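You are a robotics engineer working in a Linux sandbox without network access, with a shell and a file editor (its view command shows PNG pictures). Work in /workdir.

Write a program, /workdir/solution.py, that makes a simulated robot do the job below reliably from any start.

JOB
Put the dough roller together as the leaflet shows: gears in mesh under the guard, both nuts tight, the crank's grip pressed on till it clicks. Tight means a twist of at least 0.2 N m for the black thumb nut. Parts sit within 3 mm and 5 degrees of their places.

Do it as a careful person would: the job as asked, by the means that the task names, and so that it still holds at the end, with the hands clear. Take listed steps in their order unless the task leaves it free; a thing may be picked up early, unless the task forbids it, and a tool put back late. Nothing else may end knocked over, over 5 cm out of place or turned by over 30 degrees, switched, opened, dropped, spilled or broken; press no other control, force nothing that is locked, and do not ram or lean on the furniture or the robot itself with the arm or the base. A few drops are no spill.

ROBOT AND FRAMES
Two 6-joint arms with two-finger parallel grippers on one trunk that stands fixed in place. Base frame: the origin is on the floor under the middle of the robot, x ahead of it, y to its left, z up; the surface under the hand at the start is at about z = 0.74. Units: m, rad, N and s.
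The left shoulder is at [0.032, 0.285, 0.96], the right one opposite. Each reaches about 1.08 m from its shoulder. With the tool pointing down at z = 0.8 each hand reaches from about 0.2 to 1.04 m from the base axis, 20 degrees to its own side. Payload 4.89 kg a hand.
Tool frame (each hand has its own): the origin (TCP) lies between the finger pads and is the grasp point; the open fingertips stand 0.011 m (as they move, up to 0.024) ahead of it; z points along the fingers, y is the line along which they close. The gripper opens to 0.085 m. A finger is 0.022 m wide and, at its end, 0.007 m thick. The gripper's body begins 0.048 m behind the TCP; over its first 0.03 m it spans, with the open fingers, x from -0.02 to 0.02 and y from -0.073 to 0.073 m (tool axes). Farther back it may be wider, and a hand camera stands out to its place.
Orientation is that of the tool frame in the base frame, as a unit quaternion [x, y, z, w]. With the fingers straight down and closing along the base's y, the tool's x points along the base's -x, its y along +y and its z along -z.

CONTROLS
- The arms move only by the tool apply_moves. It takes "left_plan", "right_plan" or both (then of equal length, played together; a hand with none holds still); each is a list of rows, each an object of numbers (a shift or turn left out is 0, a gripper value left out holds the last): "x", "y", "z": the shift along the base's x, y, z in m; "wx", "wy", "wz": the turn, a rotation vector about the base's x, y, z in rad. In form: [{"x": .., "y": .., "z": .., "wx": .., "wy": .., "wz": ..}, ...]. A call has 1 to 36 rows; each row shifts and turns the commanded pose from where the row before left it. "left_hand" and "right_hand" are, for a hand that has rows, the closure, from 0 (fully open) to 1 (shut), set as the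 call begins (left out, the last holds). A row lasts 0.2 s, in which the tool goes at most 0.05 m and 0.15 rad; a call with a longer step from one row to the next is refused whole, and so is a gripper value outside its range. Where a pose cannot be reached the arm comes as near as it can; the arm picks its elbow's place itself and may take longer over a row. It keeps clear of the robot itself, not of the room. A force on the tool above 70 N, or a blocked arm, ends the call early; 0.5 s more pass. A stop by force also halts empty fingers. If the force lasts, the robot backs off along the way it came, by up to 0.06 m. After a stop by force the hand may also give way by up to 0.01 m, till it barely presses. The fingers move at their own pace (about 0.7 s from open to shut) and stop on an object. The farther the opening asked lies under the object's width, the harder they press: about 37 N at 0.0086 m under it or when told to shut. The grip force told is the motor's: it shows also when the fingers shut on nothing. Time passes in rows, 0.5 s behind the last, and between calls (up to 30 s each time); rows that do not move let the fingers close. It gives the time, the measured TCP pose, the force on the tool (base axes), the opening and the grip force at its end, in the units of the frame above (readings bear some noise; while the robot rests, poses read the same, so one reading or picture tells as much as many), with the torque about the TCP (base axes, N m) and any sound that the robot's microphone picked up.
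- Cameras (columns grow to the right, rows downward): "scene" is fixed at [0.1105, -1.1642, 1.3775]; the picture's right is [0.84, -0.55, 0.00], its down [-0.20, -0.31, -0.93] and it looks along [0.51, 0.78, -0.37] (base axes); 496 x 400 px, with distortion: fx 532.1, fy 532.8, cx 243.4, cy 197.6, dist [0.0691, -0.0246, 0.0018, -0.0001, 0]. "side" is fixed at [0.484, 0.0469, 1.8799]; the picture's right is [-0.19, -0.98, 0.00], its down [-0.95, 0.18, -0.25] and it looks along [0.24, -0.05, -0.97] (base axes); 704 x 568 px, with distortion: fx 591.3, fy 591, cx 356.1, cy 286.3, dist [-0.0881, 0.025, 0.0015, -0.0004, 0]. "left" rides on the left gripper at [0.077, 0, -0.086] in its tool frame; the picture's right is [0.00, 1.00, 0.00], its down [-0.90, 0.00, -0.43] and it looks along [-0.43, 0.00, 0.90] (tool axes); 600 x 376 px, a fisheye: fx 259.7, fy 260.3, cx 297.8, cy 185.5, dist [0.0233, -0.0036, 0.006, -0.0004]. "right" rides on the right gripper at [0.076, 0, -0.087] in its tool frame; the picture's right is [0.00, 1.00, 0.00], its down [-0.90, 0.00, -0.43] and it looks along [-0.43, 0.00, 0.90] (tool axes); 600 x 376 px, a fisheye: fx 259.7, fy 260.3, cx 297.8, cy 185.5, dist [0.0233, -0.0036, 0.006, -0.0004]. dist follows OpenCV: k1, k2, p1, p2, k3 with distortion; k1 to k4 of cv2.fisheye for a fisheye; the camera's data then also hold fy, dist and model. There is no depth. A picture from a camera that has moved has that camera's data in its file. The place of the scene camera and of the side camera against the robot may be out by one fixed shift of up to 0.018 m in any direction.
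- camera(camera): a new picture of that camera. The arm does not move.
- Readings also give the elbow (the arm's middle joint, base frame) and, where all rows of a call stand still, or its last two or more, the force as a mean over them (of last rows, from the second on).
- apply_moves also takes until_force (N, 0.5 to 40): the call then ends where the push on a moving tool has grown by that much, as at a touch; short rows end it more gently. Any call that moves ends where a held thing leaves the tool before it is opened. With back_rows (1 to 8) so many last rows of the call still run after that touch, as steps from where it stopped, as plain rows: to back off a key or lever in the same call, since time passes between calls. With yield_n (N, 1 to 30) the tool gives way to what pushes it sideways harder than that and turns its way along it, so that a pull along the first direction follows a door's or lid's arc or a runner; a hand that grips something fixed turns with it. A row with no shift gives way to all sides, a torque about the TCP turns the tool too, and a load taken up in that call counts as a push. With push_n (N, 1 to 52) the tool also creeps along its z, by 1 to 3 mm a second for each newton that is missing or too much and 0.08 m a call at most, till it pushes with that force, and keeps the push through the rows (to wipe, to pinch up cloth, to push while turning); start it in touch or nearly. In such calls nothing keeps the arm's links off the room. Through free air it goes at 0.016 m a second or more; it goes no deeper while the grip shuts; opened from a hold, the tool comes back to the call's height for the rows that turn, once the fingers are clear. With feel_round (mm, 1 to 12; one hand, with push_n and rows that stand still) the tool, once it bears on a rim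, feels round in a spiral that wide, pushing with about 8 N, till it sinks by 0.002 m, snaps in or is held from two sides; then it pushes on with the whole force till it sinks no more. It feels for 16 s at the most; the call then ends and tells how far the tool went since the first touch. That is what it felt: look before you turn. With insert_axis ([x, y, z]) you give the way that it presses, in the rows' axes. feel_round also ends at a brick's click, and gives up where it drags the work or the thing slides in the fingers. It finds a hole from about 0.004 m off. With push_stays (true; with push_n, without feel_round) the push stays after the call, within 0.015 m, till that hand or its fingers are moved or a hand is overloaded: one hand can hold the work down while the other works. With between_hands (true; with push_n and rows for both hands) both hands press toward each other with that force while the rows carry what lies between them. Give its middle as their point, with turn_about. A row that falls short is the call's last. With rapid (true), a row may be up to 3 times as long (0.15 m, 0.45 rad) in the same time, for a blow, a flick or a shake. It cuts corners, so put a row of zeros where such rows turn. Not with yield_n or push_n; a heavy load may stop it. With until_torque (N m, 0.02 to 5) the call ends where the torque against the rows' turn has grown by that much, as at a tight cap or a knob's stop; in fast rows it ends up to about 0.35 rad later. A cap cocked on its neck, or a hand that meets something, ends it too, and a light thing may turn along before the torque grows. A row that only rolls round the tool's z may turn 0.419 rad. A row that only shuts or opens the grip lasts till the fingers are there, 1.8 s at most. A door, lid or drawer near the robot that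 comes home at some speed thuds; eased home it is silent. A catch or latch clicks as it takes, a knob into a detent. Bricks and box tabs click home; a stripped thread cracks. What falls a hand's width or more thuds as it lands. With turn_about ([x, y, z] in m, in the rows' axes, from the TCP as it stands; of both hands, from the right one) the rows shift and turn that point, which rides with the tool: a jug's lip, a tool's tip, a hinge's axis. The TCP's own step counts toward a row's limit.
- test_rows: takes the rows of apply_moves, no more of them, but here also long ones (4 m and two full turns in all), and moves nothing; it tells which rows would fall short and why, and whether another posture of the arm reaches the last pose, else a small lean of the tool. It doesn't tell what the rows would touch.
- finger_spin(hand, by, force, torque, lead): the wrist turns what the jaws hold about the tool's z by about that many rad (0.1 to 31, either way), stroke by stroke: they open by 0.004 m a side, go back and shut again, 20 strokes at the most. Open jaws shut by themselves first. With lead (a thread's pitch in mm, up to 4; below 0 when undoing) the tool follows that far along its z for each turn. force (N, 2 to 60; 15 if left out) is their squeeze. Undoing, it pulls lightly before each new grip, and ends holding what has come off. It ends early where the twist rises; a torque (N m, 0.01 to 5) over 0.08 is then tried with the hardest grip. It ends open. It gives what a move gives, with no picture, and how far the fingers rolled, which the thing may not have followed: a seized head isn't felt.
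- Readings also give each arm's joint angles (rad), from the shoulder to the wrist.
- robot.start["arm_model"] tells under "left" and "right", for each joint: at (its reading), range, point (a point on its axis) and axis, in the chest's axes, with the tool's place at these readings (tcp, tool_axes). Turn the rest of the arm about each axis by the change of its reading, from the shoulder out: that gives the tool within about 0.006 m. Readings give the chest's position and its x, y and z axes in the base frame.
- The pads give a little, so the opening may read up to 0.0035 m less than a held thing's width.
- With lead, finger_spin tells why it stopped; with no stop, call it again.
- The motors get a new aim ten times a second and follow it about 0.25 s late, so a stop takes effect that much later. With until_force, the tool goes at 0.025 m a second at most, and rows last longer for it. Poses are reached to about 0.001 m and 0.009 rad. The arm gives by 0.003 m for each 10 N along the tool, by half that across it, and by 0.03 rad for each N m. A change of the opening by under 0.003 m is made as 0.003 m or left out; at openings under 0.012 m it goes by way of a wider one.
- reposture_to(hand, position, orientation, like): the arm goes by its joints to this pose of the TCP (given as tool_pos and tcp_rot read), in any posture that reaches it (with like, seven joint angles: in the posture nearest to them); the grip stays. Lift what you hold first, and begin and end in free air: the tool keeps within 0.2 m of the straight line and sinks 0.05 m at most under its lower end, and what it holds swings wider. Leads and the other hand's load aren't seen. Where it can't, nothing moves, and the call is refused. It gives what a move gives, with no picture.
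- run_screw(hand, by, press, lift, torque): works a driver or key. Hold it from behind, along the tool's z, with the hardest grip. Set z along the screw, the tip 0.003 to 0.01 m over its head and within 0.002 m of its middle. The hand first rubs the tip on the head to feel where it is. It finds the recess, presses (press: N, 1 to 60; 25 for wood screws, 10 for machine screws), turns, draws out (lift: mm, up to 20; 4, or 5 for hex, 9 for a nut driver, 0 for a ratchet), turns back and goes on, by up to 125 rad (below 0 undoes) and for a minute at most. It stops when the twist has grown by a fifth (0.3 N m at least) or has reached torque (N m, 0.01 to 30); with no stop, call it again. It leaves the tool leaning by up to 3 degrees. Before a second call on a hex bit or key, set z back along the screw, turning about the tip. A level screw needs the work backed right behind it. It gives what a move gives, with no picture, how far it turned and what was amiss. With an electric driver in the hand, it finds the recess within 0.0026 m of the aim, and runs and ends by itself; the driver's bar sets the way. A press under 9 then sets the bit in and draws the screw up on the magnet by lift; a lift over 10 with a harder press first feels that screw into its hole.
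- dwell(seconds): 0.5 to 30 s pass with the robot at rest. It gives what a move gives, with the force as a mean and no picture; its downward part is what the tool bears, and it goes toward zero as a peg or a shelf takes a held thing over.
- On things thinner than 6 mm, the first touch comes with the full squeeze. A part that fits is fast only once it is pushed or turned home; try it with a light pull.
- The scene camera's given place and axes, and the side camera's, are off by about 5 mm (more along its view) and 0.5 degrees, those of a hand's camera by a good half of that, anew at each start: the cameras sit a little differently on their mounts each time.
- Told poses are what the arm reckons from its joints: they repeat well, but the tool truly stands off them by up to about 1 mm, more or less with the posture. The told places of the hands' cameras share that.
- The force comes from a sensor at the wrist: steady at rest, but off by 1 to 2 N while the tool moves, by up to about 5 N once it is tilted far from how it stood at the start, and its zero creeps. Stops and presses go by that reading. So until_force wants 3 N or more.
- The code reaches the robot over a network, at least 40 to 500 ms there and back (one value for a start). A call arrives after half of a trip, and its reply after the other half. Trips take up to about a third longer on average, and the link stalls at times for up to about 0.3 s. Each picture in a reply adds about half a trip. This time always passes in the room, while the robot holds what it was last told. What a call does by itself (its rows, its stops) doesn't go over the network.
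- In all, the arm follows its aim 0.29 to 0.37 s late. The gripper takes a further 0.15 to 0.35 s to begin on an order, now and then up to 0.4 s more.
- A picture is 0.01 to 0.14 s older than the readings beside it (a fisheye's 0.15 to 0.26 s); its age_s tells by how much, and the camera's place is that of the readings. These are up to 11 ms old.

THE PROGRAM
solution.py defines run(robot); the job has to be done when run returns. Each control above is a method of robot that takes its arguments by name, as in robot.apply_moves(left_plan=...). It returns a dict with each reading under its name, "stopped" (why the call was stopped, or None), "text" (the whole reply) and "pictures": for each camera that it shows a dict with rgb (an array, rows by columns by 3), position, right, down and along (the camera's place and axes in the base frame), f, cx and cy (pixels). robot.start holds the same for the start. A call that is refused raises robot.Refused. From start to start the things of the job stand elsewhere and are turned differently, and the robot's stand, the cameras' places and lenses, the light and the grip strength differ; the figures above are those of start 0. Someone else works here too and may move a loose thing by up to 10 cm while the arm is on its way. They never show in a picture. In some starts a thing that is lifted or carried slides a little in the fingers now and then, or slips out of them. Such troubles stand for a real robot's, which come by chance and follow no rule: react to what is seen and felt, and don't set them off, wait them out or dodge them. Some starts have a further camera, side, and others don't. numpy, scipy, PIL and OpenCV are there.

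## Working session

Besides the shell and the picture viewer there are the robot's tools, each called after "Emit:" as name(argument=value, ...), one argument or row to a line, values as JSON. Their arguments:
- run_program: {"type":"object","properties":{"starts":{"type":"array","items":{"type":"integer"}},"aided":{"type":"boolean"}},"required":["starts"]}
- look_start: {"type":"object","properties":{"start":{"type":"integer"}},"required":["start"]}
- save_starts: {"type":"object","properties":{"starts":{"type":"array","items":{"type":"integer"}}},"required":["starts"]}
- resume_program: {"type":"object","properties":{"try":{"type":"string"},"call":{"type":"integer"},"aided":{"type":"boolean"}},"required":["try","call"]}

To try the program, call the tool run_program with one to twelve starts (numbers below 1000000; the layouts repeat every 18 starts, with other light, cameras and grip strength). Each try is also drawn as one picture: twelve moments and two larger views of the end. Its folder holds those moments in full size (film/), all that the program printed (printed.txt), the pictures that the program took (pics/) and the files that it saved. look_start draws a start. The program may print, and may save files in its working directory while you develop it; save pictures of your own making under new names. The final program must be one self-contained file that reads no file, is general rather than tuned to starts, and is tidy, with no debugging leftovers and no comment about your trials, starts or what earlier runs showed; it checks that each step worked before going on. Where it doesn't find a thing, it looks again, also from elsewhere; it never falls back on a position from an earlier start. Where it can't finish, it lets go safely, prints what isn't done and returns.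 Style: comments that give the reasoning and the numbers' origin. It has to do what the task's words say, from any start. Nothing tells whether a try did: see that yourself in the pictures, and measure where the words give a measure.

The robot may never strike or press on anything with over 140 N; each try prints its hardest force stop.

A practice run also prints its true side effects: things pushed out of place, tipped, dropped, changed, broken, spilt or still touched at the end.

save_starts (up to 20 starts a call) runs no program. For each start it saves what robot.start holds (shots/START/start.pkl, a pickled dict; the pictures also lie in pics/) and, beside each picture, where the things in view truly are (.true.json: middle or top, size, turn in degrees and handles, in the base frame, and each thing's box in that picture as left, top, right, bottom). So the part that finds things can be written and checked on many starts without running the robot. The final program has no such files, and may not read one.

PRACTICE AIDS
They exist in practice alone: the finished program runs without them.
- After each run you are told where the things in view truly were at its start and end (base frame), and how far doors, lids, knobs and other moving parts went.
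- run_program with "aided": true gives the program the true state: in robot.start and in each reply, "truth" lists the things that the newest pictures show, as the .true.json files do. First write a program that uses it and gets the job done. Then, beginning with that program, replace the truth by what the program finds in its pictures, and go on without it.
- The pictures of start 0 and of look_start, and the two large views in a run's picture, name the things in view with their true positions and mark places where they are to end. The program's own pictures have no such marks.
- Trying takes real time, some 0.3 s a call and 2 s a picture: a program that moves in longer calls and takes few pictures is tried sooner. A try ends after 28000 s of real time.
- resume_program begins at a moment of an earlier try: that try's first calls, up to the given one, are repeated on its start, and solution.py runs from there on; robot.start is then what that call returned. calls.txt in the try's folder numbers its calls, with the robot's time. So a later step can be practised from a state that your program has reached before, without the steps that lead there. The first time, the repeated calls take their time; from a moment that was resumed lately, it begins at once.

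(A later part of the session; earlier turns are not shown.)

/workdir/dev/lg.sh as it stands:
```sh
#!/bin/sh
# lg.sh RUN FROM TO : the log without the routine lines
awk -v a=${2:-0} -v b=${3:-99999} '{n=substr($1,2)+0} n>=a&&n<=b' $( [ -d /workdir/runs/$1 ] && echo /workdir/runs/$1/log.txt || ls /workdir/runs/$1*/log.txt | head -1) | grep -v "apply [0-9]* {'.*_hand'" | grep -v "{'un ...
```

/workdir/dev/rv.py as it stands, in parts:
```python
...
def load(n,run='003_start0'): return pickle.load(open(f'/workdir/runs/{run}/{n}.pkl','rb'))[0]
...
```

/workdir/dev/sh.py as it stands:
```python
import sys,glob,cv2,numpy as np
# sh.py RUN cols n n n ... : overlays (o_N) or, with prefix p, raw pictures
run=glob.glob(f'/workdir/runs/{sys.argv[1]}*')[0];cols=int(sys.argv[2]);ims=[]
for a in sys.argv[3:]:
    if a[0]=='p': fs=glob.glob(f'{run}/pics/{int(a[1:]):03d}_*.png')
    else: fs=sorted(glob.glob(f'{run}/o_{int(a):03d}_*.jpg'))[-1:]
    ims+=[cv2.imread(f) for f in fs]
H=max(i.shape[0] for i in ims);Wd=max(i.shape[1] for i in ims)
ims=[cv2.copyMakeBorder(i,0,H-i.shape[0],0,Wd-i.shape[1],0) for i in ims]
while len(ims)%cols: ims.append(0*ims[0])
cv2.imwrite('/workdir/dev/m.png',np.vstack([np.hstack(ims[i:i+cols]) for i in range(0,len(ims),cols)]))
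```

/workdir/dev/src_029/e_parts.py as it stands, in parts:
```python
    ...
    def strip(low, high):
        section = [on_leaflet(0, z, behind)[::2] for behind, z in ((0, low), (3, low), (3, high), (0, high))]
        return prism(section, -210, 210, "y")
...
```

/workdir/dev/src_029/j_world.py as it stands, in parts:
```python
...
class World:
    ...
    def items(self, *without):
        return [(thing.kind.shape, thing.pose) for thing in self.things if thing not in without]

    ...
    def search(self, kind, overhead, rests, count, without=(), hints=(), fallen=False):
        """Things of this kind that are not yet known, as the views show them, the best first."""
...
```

```bash
cd /workdir; grep -E "SETBACK|SLID|FIND|found|SITE|ASIDE|NUDGE|END|REFUSED|  enter|STEP" runs/029_start59/log.txt | cut -c1-190 | tail -75
```

```text
[281] STEP do guard t=805.3 cpu75
[324]   enter [0. 0. 0. 0.] 1.5
[338] SETBACK the guard does not sit at its place < do check >
[342] STEP do guard t=980.7 cpu82
[367]   enter [0. 0. 0. 0.] 2.4
[372] STEP do top plate t=1052.6 cpu89
[394]   enter [0. 0. 0. 0.] -0.4
[397] STEP do thumb nut at the gears' end t=1113.4 cpu92
[420]   enter [0. 0. 0. 0.] 5.3
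[426] STEP do thumb nut at the crank's end t=1339.5 cpu96
[447]   enter [0. 0. 0. 0.] 5.9
[453] STEP do dough table t=1563.3 cpu99
[478]   enter [0. 0. 0. 0.] 1.0
[485] STEP do dough table t=1649.5 cpu103
[507]   enter [0. 0. 0. 0.] 1.0
[512] STEP do crank t=1721.5 cpu108
[543]   enter [0. 0. 0. 0.] -0.9
[552] STEP do crank's grip t=1833.7 cpu115
[578]   enter [0. 0. 0. 0.] -0.7
[591] SETBACK the crank grip does not sit at its place < do check >
[595] STEP do crank's grip t=1955.2 cpu121
[600] FIND AGAIN crank grip
[611]   found [-4.1   0.38  2.34] [ 2.21 -5.77  0.29]
[624] SETBACK the crank is not on its shaft < do fill fit_in line_up >
[637] STEP do crank's grip t=2088.3 cpu149
[645] SETBACK the crank does not sit at its place < do do check >
[649] FIND AGAIN crank
[663]   found [312.59  74.32 -93.14] [ 84.27  57.67 -44.88]
[663] STEP do crank's grip t=2173.1 cpu188
[669] FIND AGAIN crank
[679]   found [ -42.43 -193.65   -5.54] [   0.96   14.14 -137.83]
[679] FIND AGAIN crank grip
[700]   found [19.2  35.83  0.79] [ 66.73  97.21 127.08]
[705] SETBACK the crank is not where it was < do do fill take grab >
[710] STEP do crank's grip t=2376.0 cpu253
[716] FIND AGAIN crank
[727]   found [-44.    49.43  -0.26] [  0.09   0.31 179.81]
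[732] SETBACK the crank is not where it was < do do fill take grab >
[737] STEP do crank's grip t=2488.5 cpu290
[743] FIND AGAIN crank
[760]   found [153.63 164.29  11.04] [-73.48  41.94  48.56]
[760] NUDGE crank [303.93 222.22   6.75]
[769] FIND AGAIN crank
[785]   found [-138.68 -190.8   -10.51] [ 72.08 -40.46 -49.57]
[790] SETBACK the crank is not where it was < do do fill take grab >
[795] STEP do crank's grip t=2751.7 cpu369
[801] FIND AGAIN crank
[812]   found [ 1.29  0.33 -0.39] [ 1.67 -0.69  1.5 ]
[822] SETBACK the hand has not got the crank < do do fill take grab >
[827] STEP do crank's grip t=2874.7 cpu407
[833] FIND AGAIN crank
[844]   found [-42.47  46.8   -2.3 ] [ -1.45   1.88 179.23]
[849] SETBACK the crank is not where it was < do do fill take grab >
[854] STEP do crank's grip t=2995.7 cpu450
[860] FIND AGAIN crank
[871]   found [ 0.29 -0.15 -0.16] [ 0.39 -0.33  0.24]
[876] SETBACK the crank is not where it was < do do fill take grab >
[881] STEP do crank's grip t=3114.9 cpu491
[887] FIND AGAIN crank
[898]   found [ 43.21 -47.82   0.8 ] [ -4.51  -0.36 179.7 ]
[903] SETBACK the crank is not where it was < do do fill take grab >
[908] STEP do crank's grip t=3229.2 cpu531
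[914] FIND AGAIN crank
[925]   found [ 42.68 -47.07  -0.27] [ -5.01  -2.62 179.76]
[935] SETBACK the hand has not got the crank < do do fill take grab >
[940] STEP do crank's grip t=3353.6 cpu568
[946] FIND AGAIN crank
[957]   found [-46.33  49.21  -3.82] [   3.57    3.99 -178.53]
[978] FIND AGAIN crank
[988]   found [ 2.28  1.01 -0.03] [ 0.    0.   -0.31]
[1012]   enter [0. 0. 0. 0.] -2.0
[1022] FIND AGAIN crank grip
[1126]   found [-320.31  171.16   19.23] [  4.84 -92.66 -36.83]
[1137] SETBACK the crank is not on its shaft < do fill fit_in line_up >
[1146] END t=4033.4 cpu693 []
```

```bash
cd /workdir && grep -E "SETBACK|SLID|FIND|found|SITE|ASIDE|NUDGE|END|REFUSED|  enter|STEP|fitted guard" runs/029_start60/log.txt | cut -c1-170 | sed -n 20,75p
```

```text
[347]   enter [0. 0. 0. 0.] 0.8
[352]   fitted guard q1.18 [-0.53  0.53  2.57] [ 0.04  0.26 -0.03] seat [106.97   0.53  16.57]
[354]   fitted guard q0.94 [-0.73 -1.04  0.32] [-0.05  0.1   0.55] seat [106.77  -1.04  14.32]
[356]   fitted guard q1.08 [-0.53 -0.56  2.56] [0.52 0.27 0.32] seat [106.97  -0.56  16.56]
[358]   fitted guard q1.18 [-0.53  0.62  1.94] [-0.47  0.22  0.32] seat [106.97   0.62  15.94]
[358] SETBACK the guard does not sit at its place < do check >
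[362] STEP do guard t=1161.3 cpu81
[385]   enter [0. 0. 0. 0.] 1.3
[390]   fitted guard q1.19 [-0.44  0.13  2.64] [ 0.04  0.18 -0.01] seat [107.06   0.13  16.64]
[392]   fitted guard q0.66 [-0.11 -0.38  0.17] [-0.02  0.24 -0.74] seat [107.39  -0.38  14.17]
[394]   fitted guard q1.09 [-0.75 -0.48  2.48] [0.71 0.34 0.26] seat [106.75  -0.48  16.48]
[396]   fitted guard q1.19 [-0.5   0.45  2.07] [-0.49  0.25  0.1 ] seat [107.     0.45  16.07]
[396] SETBACK the guard does not sit at its place < do check >
[400] STEP do guard t=1263.3 cpu88
[422]   enter [0. 0. 0. 0.] 1.4
[427]   fitted guard q1.17 [-0.36  0.04  2.6 ] [-0.03  0.16 -0.09] seat [107.14   0.04  16.6 ]
[429]   fitted guard q0.63 [-0.09 -0.27  0.17] [ 0.03  0.23 -0.8 ] seat [107.41  -0.27  14.17]
[431]   fitted guard q1.10 [-0.72 -0.7   2.53] [0.59 0.26 0.19] seat [106.78  -0.7   16.53]
[433]   fitted guard q1.20 [-0.53  0.51  2.05] [-0.43  0.25  0.02] seat [106.97   0.51  16.05]
[433] SETBACK the guard does not sit at its place < do check >
[437] STEP do guard t=1363.2 cpu95
[460]   enter [0. 0. 0. 0.] 1.5
[465]   fitted guard q1.20 [-0.4   0.19  2.68] [0.03 0.24 0.01] seat [107.1    0.19  16.68]
[467]   fitted guard q0.64 [-0.03 -0.24  0.26] [ 0.03  0.19 -0.74] seat [107.47  -0.24  14.26]
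[469]   fitted guard q1.09 [-0.53 -0.74  2.45] [0.54 0.21 0.45] seat [106.97  -0.74  16.45]
[471]   fitted guard q1.18 [-0.34  0.6   1.89] [-0.45  0.22  0.32] seat [107.16   0.6   15.89]
[471] SETBACK the guard does not sit at its place < do check >
[475] STEP do guard t=1464.9 cpu102
[497]   enter [0. 0. 0. 0.] 1.3
[502]   fitted guard q1.20 [-0.49  0.81  2.59] [0.04 0.25 0.  ] seat [107.01   0.81  16.59]
[504]   fitted guard q0.68 [0.03 0.2  0.12] [ 0.04  0.2  -0.53] seat [107.53   0.2   14.12]
[506]   fitted guard q1.11 [-0.39 -0.43  2.64] [0.46 0.24 0.48] seat [107.11  -0.43  16.64]
[508]   fitted guard q1.19 [-0.61  0.72  1.86] [-0.48  0.26  0.32] seat [106.89   0.72  15.86]
[508] SETBACK the guard does not sit at its place < do check >
[512] STEP do guard t=1565.0 cpu110
[534]   enter [0. 0. 0. 0.] 1.3
[539]   fitted guard q1.17 [-0.42  0.1   2.64] [ 0.02  0.15 -0.09] seat [107.08   0.1   16.64]
[541]   fitted guard q0.62 [-0.05 -0.26  0.21] [ 0.04  0.18 -0.83] seat [107.45  -0.26  14.21]
[543]   fitted guard q1.10 [-0.7  -0.86  2.5 ] [0.47 0.24 0.38] seat [106.8   -0.86  16.5 ]
[545]   fitted guard q1.19 [-0.56  0.53  2.06] [-0.47  0.26  0.19] seat [106.94   0.53  16.06]
[545] SETBACK the guard does not sit at its place < do check >
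[549] STEP do guard t=1664.5 cpu117
[571]   enter [0. 0. 0. 0.] 1.0
[576]   fitted guard q1.18 [-0.4   0.21  2.62] [ 0.03  0.14 -0.07] seat [107.1    0.21  16.62]
[578]   fitted guard q0.68 [-0.03 -0.11  0.16] [ 0.05  0.18 -0.75] seat [107.47  -0.11  14.16]
[580]   fitted guard q1.08 [-0.45 -0.51  2.55] [0.66 0.14 0.28] seat [107.05  -0.51  16.55]
[582]   fitted guard q1.18 [-0.65  0.44  2.08] [-0.53  0.28 -0.02] seat [106.85   0.44  16.08]
[582] SETBACK the guard does not sit at its place < do check >
[586] STEP do guard t=1765.0 cpu124
[608]   enter [0. 0. 0. 0.] 1.3
[613]   fitted guard q1.20 [-0.53  0.23  2.65] [ 0.03  0.32 -0.03] seat [106.97   0.23  16.65]
[615]   fitted guard q0.63 [-0.08 -0.35  0.21] [-0.02  0.22 -0.71] seat [107.42  -0.35  14.21]
[617]   fitted guard q1.08 [-0.52 -0.69  2.46] [0.59 0.18 0.42] seat [106.98  -0.69  16.46]
[619]   fitted guard q1.19 [-0.48  0.57  2.  ] [-0.44  0.26  0.27] seat [107.02   0.57  16.  ]
[619] SETBACK the guard does not sit at its place < do check >
[623] STEP do guard t=1864.5 cpu131
```

```bash
cd /workdir && cat > dev/stat.py <<'EOF'
import re,glob,sys,numpy as np,collections
np.set_printoptions(precision=2,suppress=True,linewidth=170)
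F=collections.defaultdict(list);E=collections.defaultdict(list)
for f in sorted(sum((glob.glob(f'/workdir/runs/{p}*/log.txt') for p in sys.argv[1:]),[])):
    step=None
    for l in open(f):
        m=re.search(r'STEP (do|review)(.*?) t=',l)
        if m: step=m.group(2).strip() or 'review'
        m=re.search(r'fitted (.*?) q([\d.]+) \[(.*?)\] \[(.*?)\]',l)
        if m and float(m.group(2))>.7: F[m.group(1)].append(np.r_[np.array(m.group(3).split(),float),np.array(m.group(4).split(),float)])
        m=re.search(r'enter \[.*?\] (\S+)',l)
        if m: E[step].append(float(m.group(1)))
for k,v in F.items():
    v=np.array(v);print(f'{k:14s}',len(v),'med',np.median(v,0),'p5',np.percentile(v,5,0)[:3],'p95',np.percentile(v,95,0)[:3])
for k,v in E.items(): print(f'{k:34s}',len(v),np.percentile(v,[0,10,50,75,90]))
EOF
python3 dev/stat.py 019 020 021 024 029; cat src/e_parts.py; ls runs/029_start60 | grep -v "^[ovs]_"; python3 - <<'EOF'
import json,glob
f=sorted(glob.glob('/workdir/shots/0/pics/*.true.json'))[0]
for t in json.load(open(f))['things'] if isinstance(json.load(open(f)),dict) else json.load(open(f)): print(t['name'],t['centre'],t['size'])
EOF
```

```text
drive roller   42 med [ 0.03  0.01 -0.27 -0.09 -0.22  0.04] p5 [-0.59 -0.38 -0.57] p95 [0.58 0.37 0.18]
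bronze block   111 med [-0.08  0.   -0.05 -0.01 -0.02  0.03] p5 [-0.56 -0.46 -0.37] p95 [0.42 0.69 0.27]
top roller     45 med [-0.05 -0.15 -0.04  0.2  -0.32  0.02] p5 [-0.73 -0.58 -0.52] p95 [0.49 0.37 0.62]
keeper         94 med [-0.05 -0.07 -0.01  0.01  0.01  0.03] p5 [-0.54 -0.46 -0.25] p95 [0.4  0.27 2.28]
guard          115 med [-0.4   0.07  0.46  0.04  0.11  0.01] p5 [-0.82 -0.81 -0.05] p95 [0.32 0.75 2.64]
top plate      73 med [ 0.15 -0.16 -0.07  0.24 -0.07  0.05] p5 [-0.7  -0.84 -0.53] p95 [0.86 0.82 0.53]
thumb nut      165 med [-0.01 -0.01 -0.27 -0.02  0.02  0.  ] p5 [-0.57 -0.6  -0.57] p95 [0.63 0.81 0.08]
dough table    149 med [ 0.07 -0.01  0.91  0.   -0.02  0.05] p5 [-0.77 -0.85 -0.08] p95 [0.9  1.01 2.08]
crank          82 med [-0.24  0.15 -0.07 -0.09 -0.14 -0.03] p5 [-0.9  -0.68 -0.64] p95 [0.54 0.86 0.2 ]
crank grip     126 med [-0.35 -0.09 -0.15  0.   -0.17 -0.05] p5 [-12.38  -1.58  -0.78] p95 [0.61 1.09 0.25]
drive roller                       42 [-1.5  -0.69 -0.3  -0.03  0.1 ]
bronze block at the gears' end     54 [-1.   -0.67  0.2   1.   55.97]
bronze block at the crank's end    64 [-0.7  -0.6   0.1  41.35 61.24]
top roller                         41 [-0.8 -0.3  0.1  0.3  0.5]
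keeper at the gears' end           45 [-0.9  -0.46  0.1   0.9   1.84]
keeper at the crank's end          47 [-0.7  -0.44  0.2   0.5  19.72]
guard                              54 [0.2 0.5 1.  1.3 1.5]
top plate                          58 [-1.   -0.5   0.    2.77 19.46]
thumb nut at the gears' end        40 [-3.7  5.3  5.8  6.   6.3]
thumb nut at the crank's end       38 [2.1  5.27 5.6  5.9  7.6 ]
dough table                        78 [0.  0.4 1.  1.3 1.6]
crank                              66 [-2.3  -1.55 -0.35 16.18 17.7 ]
crank's grip                       53 [-3.1  -1.88  7.2  23.6  25.1 ]


# ---------------------------------------------------------------------------------------------
# The parts. All sizes (mm) were measured by fitting these shapes to close-up pictures.
# The frame's origin is on the table midway between the posts; its x runs to the gears' end.
# ---------------------------------------------------------------------------------------------

BASE_TOP, LEDGE, POST_TOP, STUD_TOP = 14.0, 104.0, 166.0, 186.5
POST_X, STUD_Y = 82.0, 20.0
# Heights at which the fitted parts come to rest.
DRIVE_AXIS, BRONZE_FOOT, TOP_AXIS = 98.1, 104.8, 133.8
KEEPER_FOOT, PLATE_FOOT, NUT_FOOT = 140.8, 166.7, 174.9
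# Where the drive roller's hexagon begins, and where the crank's hub comes to rest on it.
SHOULDER, HUB_FACE = -94.0, -95.0
CRANK_THROW, CRANK_THICKNESS, GRIP_LENGTH = 68.0, 9.0, 55.9


def notched(side, seat, top, half_width, chamfer, x0, x1):
    """One side of a shaft's seat: a wall with a chamfered lip and a bevel at its foot."""
    wall = [(6.4, seat), (half_width, seat), (half_width, top), (6.4 + chamfer, top), (6.4, top - chamfer)]
    bevel = [(6.4, seat), (3.0, seat), (6.4, seat + 3.4)]
    return [prism([(side * y, z) for y, z in section], x0, x1, "x") for section in (wall, bevel)]


def frame_shape():
    solids = [prism(rounded(-97.8, 129.8, -94.9, 94.9, 11.5), 0, BASE_TOP + 0.1),
              box(98.6, 113.6, -23.9, 23.9, BASE_TOP + 0.1, 28.3),
              box(118.9, 124.2, -20, 20, BASE_TOP + 0.1, 28.3)]
    for s in (1, -1):
        x0, x1 = s * 75.4, s * 88.6
        solids += [box(x0, x1, -27.85, 27.85, BASE_TOP + 0.1, 91.3),
                   lathe([(POST_TOP, 3), (STUD_TOP - 1, 3), (STUD_TOP, 2)], (s * POST_X, -s * STUD_Y), creases=(2,))]
        for t in (1, -1):
            prong = [(12.1, LEDGE), (27.85, LEDGE), (27.85, POST_TOP), (14.1, POST_TOP), (12.1, POST_TOP - 2)]
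            solids += [prism([(t * y, z) for y, z in prong], x0, x1, "x"),
                       lathe([(BASE_TOP, 4.9), (26, 4.9), (29, 3.1)], (s * 45, t * 60), creases=(0, 1)),
                       *notched(t, 91.3, LEDGE, 27.85, 2, x0, x1)]
    return Shape(solids, step=3)


def hexagon():
    """The drive roller's end, 10 mm across its flats, and the chamfer at its tip."""
    corner = np.arange(6) * np.pi / 3
    section = np.c_[np.cos(corner), np.sin(corner)]
    rim, tip = along_axis(*5.8 * section.T, -113.5, "x"), along_axis(*4.5 * section.T, -115, "x")
    return [prism(5.8 * section, -113.5, SHOULDER, "x"), Solid(np.r_[rim, tip], [*zip(tip, np.roll(tip, 1, 0))])]


def roller_shape(drive):
    """Along x as in the frame. A tooth points along z; so does a flat of the drive roller's hexagon."""
    solids = [lathe([(-71.6, 15.9), (-70.7, 16.9), (70.7, 16.9), (71.6, 15.9)], axis="x", creases=(1, 2)),
              lathe([(71.6, 6), (96.9, 6)], axis="x"),
              lathe([(SHOULDER if drive else -92.3, 6), (-71.6, 6)], axis="x"),
              lathe([(96.9, 14), (106.9, 14)], axis="x", creases=())]
    solids += hexagon() * drive
    tooth = np.array([(13.5, -2.6), (17, -2.3), (20.2, -0.7), (20.2, 0.7), (17, 2.3), (13.5, 2.6)])
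    solids += [prism(tooth @ turn(EZ, 30 * k)[:2, :2], 96.9, 106.9, "x") for k in range(12)]
    return Shape(solids, step=2.5)


def block_shape(height, seat=None):
    solids = [box(-10.45, 10.45, -11.25, 11.25, 0, seat or height)]
    for t in (1, -1):
        solids += [box(s * 7.55, s * 10.45, t * 11.25, t * 17.15, 0, height) for s in (1, -1)]
        if seat:
            solids += notched(t, seat, height, 11.25, 2.6, -10.45, 10.45)
    return Shape(solids, step=1.5)


def guard_shape():
    """Open below and toward -x."""
    return Shape([box(7.5, 10.5, -27.4, 27.4, 0, 146), box(-10.5, 7.5, -24.4, 24.4, 143, 146),
                  box(-10.5, 7.5, 24.4, 27.4, 0, 146), box(-10.5, 7.5, -27.4, -24.4, 0, 146)], step=3)


def plate_shape():
    return Shape([prism(rounded(-91.9, 91.9, -28, 28, 4), 0, 8)],
                 [ring(radius, z, (s * POST_X, -s * STUD_Y)) for s in (1, -1) for z, radius in ((8, 3.4), (0, 4.5))],
                 step=2.5)


def nut_shape():
    return Shape([lathe([(5, 12.95), (14.4, 12.95)]), lathe([(0, 7.8), (5, 7.8)], creases=(0,))],
                 [ring(3.5, 14.4), ring(4.0, 0)], step=1.5)


def dough_table_shape():
    return Shape([box(-64.9, 64.9, -26, 26, 0, 3), box(-64.9, 64.9, -26, 26, 95.5, 98.5),
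                  box(64.9, 68.9, -26, 26, 0, 116), box(-68.9, -64.9, -26, 26, 0, 116)],
                 [ring(5.4, z, (s * 45, 0)) for s in (1, -1) for z in (0, 3)], step=3)


def crank_shape():
    """The hub's socket opens toward -z; the arm runs along x."""
    return Shape([lathe([(0, 11.95), (21.8, 11.95), (22.6, 11.15)], creases=(0, 1)),
                  box(10, 61.5, -7, 7, 0, 8.8), lathe([(0, 9), (8.8, 9)], (CRANK_THROW, 0)),
                  lathe([(8.8, 4), (38.7, 4), (39.7, 3)], (CRANK_THROW, 0), creases=(0, 2))], step=1.5)


def grip_shape():
    """The bore opens toward -z."""
    return Shape([lathe([(0, 8.95), (32, 11.45), (49.8, 11.45), (GRIP_LENGTH, 7.85)])], [ring(4.3, 0)], step=1.5)


def rack_shape():
    """The board under the rollers, which lie along its x."""
    chocks = [box(x - 5, x + 5, y - 20, y + 20, 8, 17) for x in (-50, 50) for y in (-36, 36)]
    return Shape([box(-75, 75, -65, 65, 0, 8)] + chocks, step=5)


def plate_board_shape():
    """The board under the top plate, with two battens, and a holder at its +x end."""
    battens = [box(x - 6, x + 6, -27, 27, 8, 15.5) for x in (-105, 15)]
    return Shape([box(-150, 150, -33, 33, 0, 8), box(97, 127, -23, 23, 8, 28)] + battens, step=5)


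def on_leaflet(y, z, behind=0.0):
    """A point of the card, which leans back along +x by 30 degrees."""
    return (z - 5) * np.tan(np.radians(30)) + behind, y, z


def leaflet_shape():
    """The card on its foot. It is cut into strips, so that boxes fit it closely."""
    def strip(low, high):
        section = [on_leaflet(0, z, behind)[::2] for behind, z in ((0, low), (3, low), (3, high), (0, high))]
        return prism(section, -210, 210, "y")
    heights = np.linspace(5, 265, 9)
    return Shape([*map(strip, heights, heights[1:]), box(0, 193, -210, 210, 0, 5)], step=12)


# Where the leaflet's pictures show the frame's blue base, as (y, z).
LEAFLET_BLUES = [(160, 180), (82, 178), (0, 178), (-80, 178), (-160, 178), (160, 100), (82, 100), (0, 100),
                 (-82, 100), (-183, 118), (130, 45), (-165, 25), (-165, 63)]
calls.txt
film
film.png
log.txt
pics
printed.txt
solution.py
blue roller frame [0.799, 0.034, 0.833] [0.228, 0.19, 0.187]
long drive roller [0.77, 0.283, 0.769] [0.041, 0.041, 0.224]
short top roller [0.842, 0.27, 0.769] [0.04, 0.04, 0.201]
top plate [0.711, -0.354, 0.76] [0.184, 0.056, 0.008]
red gear guard [0.906, -0.511, 0.813] [0.022, 0.055, 0.147]
bronze bearing block [0.593, -0.309, 0.758] [0.021, 0.035, 0.036]
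black keeper block [0.605, -0.22, 0.753] [0.021, 0.035, 0.026]
white dough table [0.859, -0.218, 0.798] [0.138, 0.052, 0.117]
bronze bearing block [0.683, -0.113, 0.758] [0.021, 0.035, 0.036]
black keeper block [0.881, -0.387, 0.753] [0.021, 0.035, 0.026]
white dough table [1.008, -0.308, 0.798] [0.138, 0.052, 0.117]
roller crank [0.581, 0.243, 0.76] [0.089, 0.024, 0.04]
black thumb nut [0.915, 0.297, 0.747] [0.026, 0.026, 0.015]
black thumb nut [0.66, 0.212, 0.747] [0.026, 0.026, 0.015]
walnut crank grip [0.619, 0.106, 0.751] [0.023, 0.023, 0.056]
beech parts board [0.707, -0.399, 0.754] [0.3, 0.066, 0.028]
```

```bash
cd /workdir && dev/lg.sh 029_start59 512 665 190 | grep -v "TEXT"
```

```text
[512] frame q1.11 [ 0.33 -0.07 -0.32] [ 0. -0.01 0.13]
[512] fitted dough table q1.19 [0.28 0.45 0.79] [ 0.39 0.07 -0.11] seat [ 0.28 -59.55 14.79]
[512] STEP do crank t=1721.5 cpu108
[515] frame q0.97 [ 0.32 -0.57 -0. ] [0.02 0.01 0.05]
[517] frame q1.02 [0.17 0.36 0.42] [-0.01 0.01 -0.16]
[519] frame q1.16 [-0.78 0.27 -0.35] [-0.02 -0.03 0. ]
[519] hexagon roll -6.0
[523] measure crank [521, 523] True q1.05 lead97 [-0.47 0.07 0.04] [ 0. -0.01 -0.36]
[523] grab left crank lean45 w23.9 play9 [ 2.83 0. 10.17]
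[526] measure crank [526] True q1.05 lead75 [ 0.39 -0.63 -0. ] [-0.01 -0. 0.15]
[532] frame q0.88 [ 0.33 -0.69 0.07] [0.01 0.02 0.07]
[532] HELD 1 39 40 [ 0.05 -0. -0.09 -0.02 0.67 0.01] 0.61 0.6
[532] held q0.61 [ 0.26 -0.47 -0.8 ] [ 0.4 1.63 -0.62]
[535] settle 3 [ 0.12 -0.16 -0.57] [ 0.07 -0.05 0.12]
[537] frame q0.84 [ 0.02 0.19 -0.09] [ 0.01 -0. -0. ]
[537] HELD 1 46 46 [ 1.06 -0. 0.45 0.01 -2.82 0. ] 0.65 0.64
[539] side 539 [ 143.26 -107.68 199.92] [ 0.2 -0.13 -0.02 0. 0.02 -0.02]
[539] HELD 2 65 67 [ 0.18 -0.08 0.21 -0.23 -0.08 -0.16] 0.71 0.71
[539] held q0.71 [0.43 0.05 1.1 ] [ 0.38 -1.75 -0.1 ]
[542] settle 3 [ 0.29 0.52 -0.29] [-0.16 0.17 -0.08]
[543] . apply 29 {'uf': 8.0} t=1808.8 F[-1.5 3.7 0.5] M[ 0. 0.04 -0.02] w24.1 
[543] enter [0. 0. 0. 0.] -0.9
[545] frame q0.82 [ 0.27 -0.03 0.26] [0. 0. 0.05]
[545] crank -5.7 [-12.96 -12.92 -5.97 -5.96 -1.78 0.74 2.61] [-60.44 -60.82 53.21 52.94 -39.73 -44.19 -55.25] 0.6895132141214332
[545] crank roll -6.0
[549] frame q0.81 [-0.09 -0.12 -0.43] [ 0.01 -0.01 0.05]
[549] crank -0.1 [-8.79 -5. -2.44 1.59 1.6 6.07 8.15] [-29.44 -23.55 -18.35 84.81 85.17 -10.31 -21.2 ] 0.8562870767531059
[549] crank roll 1.6
[549] fitted crank q0.86 [-0.43 -0.36 -0.34] [ 0.11 0.08 -0.13] seat [-95.43 -0.36 97.76]
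[552] frame q1.01 [ 0.01 -0.21 0.56] [-0.02 0.01 -0.17]
[552] crank -0.1 [-7.32 -7.17 -1.79 1.35 1.44 6.22 6.27] [ 0.19 3.27 30.92 33.09 33.14 22.88 24.35] 0.7840978065258862
[552] crank roll 1.4
[552] fitted crank q0.80 [ 0.41 -0.41 -0.28] [ 0.26 -0.2 -0.1 ] seat [-94.59 -0.41 97.82]
[552] STEP do crank's grip t=1833.7 cpu115
[556] measure crank grip [554, 556] True q1.23 lead81 [-1.14 1.11 -0.06] [-0. 0. 0.8]
[556] grab left crank grip lean4 w22.9 play9 [ 6. 0. 38.]
[559] measure crank grip [559] True q1.20 lead89 [ 0.22 -0.15 -0.02] [ 0. -0.01 0.14]
[566] frame q0.26 [0. 0. 0.] [0. 0. 0.]
[566] HELD 1 154 154 [-0.16 -0. 0.26 0. -0.07 0. ] 0.91 0.91
[566] held q0.91 [-0.34 -0.04 0.09] [0.01 0.19 0.18]
[566] crank 1.7 [-8.18 -3.77 -2.09 1.79 1.8 6.05 9.85] [-40.51 -39.71 -38.11 8.83 8.68 -32.05 -41.5 ] 0.5125691201007887
[566] crank roll 1.7
[569] settle 3 [-0.26 0.41 -0.06] [ 0.05 -0.05 -0.29]
[571] frame q0.21 [0. 0. 0.] [0. 0. 0.]
[571] HELD 1 163 165 [-0.4 0. 0.41 0. -0.79 -0.08] 0.84 0.85
[573] side 573 [ 74.92 -202.12 151.15] [-0.13 0.59 -0.49 -0.01 -0.08 -0.07]
[573] HELD 2 212 213 [-0.06 0. 0.06 0.01 -0.17 0. ] 0.9 0.9
[573] held q0.90 [ 0.04 -0.06 -0.06] [0.01 0.03 0.02]
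[573] crank 1.7 [-5.64 -3.82 -2.1 1.76 5.62 5.71 9.34] [-31.39 -33.67 -29.69 20.26 -31.88 -31.74 -40.91] 0.6014466548733378
[573] crank roll 1.8
[576] settle 3 [ 0.08 -0.27 0.42] [-0.16 -0.3 -0.13]
[577] . apply 36 {'uf': 8.0} t=1902.2 F[-0.5 -0.1 -1.4] M[-0.1 0. 0.07] w22.8 
[578] . apply 4 {'uf': 8.0} t=1903.8 F[-2.8 0.8 -1.4] M[-0.12 -0.12 0.06] w22.8 
[578] enter [0. 0. 0. 0.] -0.7
[582] frame q0.97 [ 1.17 -0.31 -0.36] [ 0. -0.01 0.09]
[582] crank 1.8 [-4.34 -3.66 1.87 1.92 1.96 7.53 7.74] [-25.12 -23.23 40.31 39.93 40.15 -28.13 -28.1 ] 0.6001142089746392
[582] crank roll 1.8
[582] fitted crank grip q0.79 [-1.94 0.02 -1.14] [-0.01 -0.32 -0.04] seat [-105.94 2.1 28.99]
[585] frame q1.27 [0. 0. 0.] [0. 0. 0.]
[585] crank 1.8 [-8.12 -3.53 -0.95 2.13 5.42 5.62 5.76] [ 9. 16.32 16.86 22.05 34.33 34.16 35.61] 0.9169820645548399
[585] crank roll 5.8
[585] fitted crank grip q0.33 [-0.08 0.18 0. ] [ 0. -0.05 -0.19] seat [-104.08 7. 30.45]
[587] frame q1.16 [0.32 0.71 0.21] [0. 0. 0.01]
[587] crank 5.8 [-2.92 1.85 2.02 1.93 6.35 11.56 16.08] [ -2.17 45.75 47.31 46.9 5.7 -7.9 -15.75] 0.5304042102704737
[587] crank roll 5.8
[587] fitted crank grip q0.29 [-0.06 0.06 -0.01] [-0. -0. 0.02] seat [-104.06 6.88 30.43]
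[589] frame q1.23 [0. 0. 0.] [0. 0. 0.]
[589] crank 5.8 [-1.53 1.67 1.76 5.25 5.37 11. 14.29] [19.07 22.06 22.62 30.16 31.24 4.58 -1.91] 0.9416191449665423
[589] crank roll 5.4
[589] fitted crank grip q0.24 [ 0.01 -0.31 0.08] [-0. -0.05 -0.2 ] seat [-103.99 6.05 30.48]
[591] frame q1.09 [0.4 0.13 0.07] [-0. -0. -0.03]
[591] crank 5.4 [-3.08 2.04 2.27 2.37 6.32 10.55 13.75] [-25.06 21.58 19.25 19.45 -17.17 -30.84 -37.3 ] 0.4427266493129419
[591] crank roll 5.4
[591] fitted crank grip q0.29 [-0.03 0.01 -0.01] [ 0. -0.01 0.04] seat [-104.03 6.37 30.39]
[591] SETBACK the crank grip does not sit at its place < do check >
[595] measure frame [593, 595] True q1.04 lead30 [-1.39 0.44 -0.24] [-0. 0.01 0.04]
[595] STEP do crank's grip t=1955.2 cpu121
[597] frame q1.02 [-0.11 -0.43 0.29] [ 0. -0. -0.13]
[597] crank 5.4 [-2.87 1.74 1.9 2.26 5.05 7.14 12.85] [21.22 26.42 26.24 26.44 21.29 18.82 4.99] 0.7833014089527974
[597] crank roll 2.3
[597] fitted crank q0.82 [-0.24 -0.02 -0.7 ] [0.78 0.35 0.41] seat [-95.24 -0.02 97.4 ]
[600] frame q1.17 [-0.44 0.61 -0.03] [-0. -0.02 0.07]
[600] crank 5.4 [-3.25 -2.35 2.34 2.59 7.6 8.2 8.97] [75.9 75.02 75.12 75.34 61.28 63.13 61.91] 1.1282580219660618
[600] crank roll 2.6
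[600] fitted crank q1.12 [ 0.33 0.52 -0.22] [-0.72 -0.22 -0.44] seat [-94.67 0.52 97.88]
[600] FIND AGAIN crank grip
[611] measure crank grip [608, 611] True q0.98 lead42 [0.1 0.07 0.63] [-0.16 -0.4 0.01]
[611] found [-4.1 0.38 2.34] [ 2.21 -5.77 0.29]
[611] grab left crank grip lean20 w22.9 play9 [ 8.69 0. 35.67]
[614] measure crank grip [614] True q0.90 lead60 [-0.63 -0.38 0.39] [ 0.47 1.24 -0.12]
[621] frame q0.76 [0. 0. 0.] [-0. -0. 0.]
[621] HELD 1 109 112 doubt [ 0.11 0.32 1.21 -0.21 2.41 -0.65] 0.7 0.8
[623] side 623 [ 92.48 -248.84 185.05] [ 0.28 0.13 -0.3 0.01 -0.01 -0.11]
[623] HELD 2 141 145 [ 0.31 0.18 0.06 -0.14 0.81 -0.4 ] 0.73 0.78
[623] held q0.73 [-0.18 -0.14 1.01] [0.1 2.46 0.3 ]
[623] crank 1.9 [-8.26 -4.28 -1.93 1.89 4.78 7.1 11.25] [-37.04 -51.41 -57.79 -60.22 -59.44 -56.28 -55.53] 0.0
[623] crank roll 1.9
[624] SETBACK the crank is not on its shaft < do fill fit_in line_up >
[624] set_down left [ 736.07 -124.13 748.92]
[626] . apply 36 {} t=2066.9 F[-0.4 -0.2 -1.7] M[ 0. -0.05 0.04] w22.8 snap
[628] HELD 1 106 111 [-0.71 0.06 4.15 0.03 -6.7 0.14] 0.3 0.32
[628] held q0.30 [0. 0. 0.] [0. 0. 0.]
[630] . apply 22 {'uf': 5.0} t=2072.6 F[-0.3 -0.3 -1.8] M[-0.01 -0.04 0.02] w22.8 stopped in row 7 (left hand): FORCE
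[637] measure frame [635, 637] True q1.17 lead30 [ 0.11 -0.03 -0.22] [0.05 0.02 0.07]
[637] STEP do crank's grip t=2088.3 cpu149
[639] frame q1.09 [0.58 0.02 0.13] [-0.03 -0.02 -0.07]
[639] crank 1.9 [-5.13 -4.89 0.02 3.63 5.97 11.02 13.11] [-52.75 -53.41 -55.38 -51.41 -54.48 -46.94 -41.5 ] 0.35882075912374034
[639] crank roll 1.9
[639] fitted crank q0.38 [-3.38 -0.19 0.51] [ 1.11 -0.56 -0.06] seat [-98.38 -0.19 98.61]
[641] frame q1.16 [-0.09 -0.18 0.13] [-0.01 -0. 0.13]
[641] crank 1.9 [-6.41 -2.67 -2.36 2.36 6.08 6.29 12.58] [-32.89 -31.04 -30.06 -35.86 -30.47 -31.66 -28.82] 0.3032133256152128
[641] crank roll 1.9
[641] fitted crank q0.46 [ 0.76 -0.15 -0.85] [ 0.2 2.41 -0.09] seat [-94.24 -0.15 97.25]
[643] frame q1.17 [ 0.02 -0.15 -0.48] [ 0.01 -0. 0.06]
[643] crank 1.9 [-8.2 -5.3 0.24 0.84 3.6 8.49 9.48] [ -98.66 -101.63 -97.17 -96.97 -98.33 -99.68 -98.89] 0.03558008465024143
[643] crank roll 1.9
[643] fitted crank q0.04 [-5.76 -0.65 0.3 ] [ 0.96 0.01 -0.03] seat [-100.76 -0.65 98.4 ]
[645] frame q1.07 [-0.62 -0.29 0.24] [-0.01 0.01 -0.05]
[645] crank 1.9 [-5.43 -1.42 -0.2 2.8 2.94 7.84 10.97] [-44.3 -46.37 -47.57 -47.94 -48.19 -48.18 -45.22] 0.25098823262728864
[645] crank roll 1.9
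[645] fitted crank q0.17 [ 1.04 0.27 -0.01] [0.48 0.38 0.2 ] seat [-93.96 0.27 98.09]
[645] SETBACK the crank does not sit at its place < do do check >
[649] measure frame [647, 649] True q1.13 lead30 [ 0.46 0.16 -0.05] [ 0.01 0.07 -0.19]
[649] FIND AGAIN crank
[659] measure crank [657, 659] False q0.58 lead0 [0. 0. 0.] [0. 0. 0.]
[663] measure crank [661, 663] True q0.88 lead13 [-0.21 -0.55 -1.36] [-0.71 -0.07 -0.29]
[663] found [312.59 74.32 -93.14] [ 84.27 57.67 -44.88]
[663] STEP do crank's grip t=2173.1 cpu188
[665] frame q1.01 [-0.34 -0.35 -0.1 ] [ 0.04 -0.08 -0.06]
```

```bash
cd /workdir && grep -E "SETBACK|  enter|STEP|fitted guard" runs/029_start60/log.txt | cut -c1-170 | sed -n '/\[623\] STEP/,$p' | head -30; grep "fitted guard" runs/029_start60/log.txt | tail -3;  grep "fitted guard" runs/029_start59/log.txt; python3 dev/sh.py 029_start60 2 390 392 394 396
```

```text
[623] STEP do guard t=1864.5 cpu131
[646]   enter [0. 0. 0. 0.] 1.6
[651]   fitted guard q1.18 [-0.31  0.27  2.62] [ 0.05  0.16 -0.02] seat [107.19   0.27  16.62]
[653]   fitted guard q0.65 [-0.03 -0.2   0.19] [ 0.01  0.19 -0.64] seat [107.47  -0.2   14.19]
[655]   fitted guard q1.09 [-0.52 -0.62  2.48] [0.55 0.24 0.43] seat [106.98  -0.62  16.48]
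[657]   fitted guard q1.19 [-0.46  0.33  2.06] [-0.59  0.27  0.41] seat [107.04   0.33  16.06]
[657] SETBACK the guard does not sit at its place < do check >
[661] STEP do guard t=1966.1 cpu138
[684]   enter [0. 0. 0. 0.] 1.5
[689]   fitted guard q1.17 [-0.52  0.43  2.67] [ 0.05  0.17 -0.1 ] seat [106.98   0.43  16.67]
[691]   fitted guard q0.68 [-0.06 -0.15  0.1 ] [ 0.01  0.19 -0.73] seat [107.44  -0.15  14.1 ]
[693]   fitted guard q1.09 [-0.64 -0.8   2.5 ] [0.47 0.25 0.16] seat [106.86  -0.8   16.5 ]
[695]   fitted guard q1.17 [-0.68  0.54  2.02] [-0.47  0.25 -0.02] seat [106.82   0.54  16.02]
[695] SETBACK the guard does not sit at its place < do check >
[699] STEP do guard t=2067.5 cpu145
[722]   enter [0. 0. 0. 0.] 1.5
[727]   fitted guard q1.15 [-0.12  0.13  0.38] [ 0.11 -0.2   0.01] seat [107.38   0.13  14.38]
[727] STEP do top plate t=2137.8 cpu151
[748]   enter [0. 0. 0. 0.] 0.1
[751] STEP do thumb nut at the gears' end t=2211.6 cpu154
[775]   enter [0. 0. 0. 0.] 5.7
[781] STEP do thumb nut at the crank's end t=2454.1 cpu157
[803]   enter [0. 0. 0. 0.] 10.4
[809] STEP do dough table t=2703.2 cpu160
[834]   enter [0. 0. 0. 0.] 0.7
[840] STEP do dough table t=2802.7 cpu164
[883]   enter [0. 0. 0. 0.] 12.5
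[893]   enter [0. 0. 0. 0.] 12.4
[906]   enter [0.9 0.  0.  0. ] 0.7
[913] STEP do crank t=3026.4 cpu185
[695]   fitted guard q1.17 [-0.68  0.54  2.02] [-0.47  0.25 -0.02] seat [106.82   0.54  16.02]
[727]   fitted guard q1.15 [-0.12  0.13  0.38] [ 0.11 -0.2   0.01] seat [107.38   0.13  14.38]
[1029]   fitted guard q1.08 [0.29 0.67 0.05] [0.26 0.05 0.2 ] seat [107.79   0.67  14.05]
[329]   fitted guard q1.25 [-0.53  0.38  2.77] [ 0.24  0.66 -0.21] seat [106.97   0.38  16.77]
[332]   fitted guard q1.04 [-0.2   0.31  0.07] [0.23 0.21 0.43] seat [107.3    0.31  14.07]
[335]   fitted guard q1.16 [0.12 0.28 2.56] [ 0.49 -0.07 -0.4 ] seat [107.62   0.28  16.56]
[338]   fitted guard q1.08 [0.02 0.6  0.68] [ 0.25 -0.14  0.52] seat [107.52   0.6   14.68]
[372]   fitted guard q1.19 [ 0.19 -0.16  0.55] [-0.2  -0.23  0.48] seat [107.69  -0.16  14.55]
```

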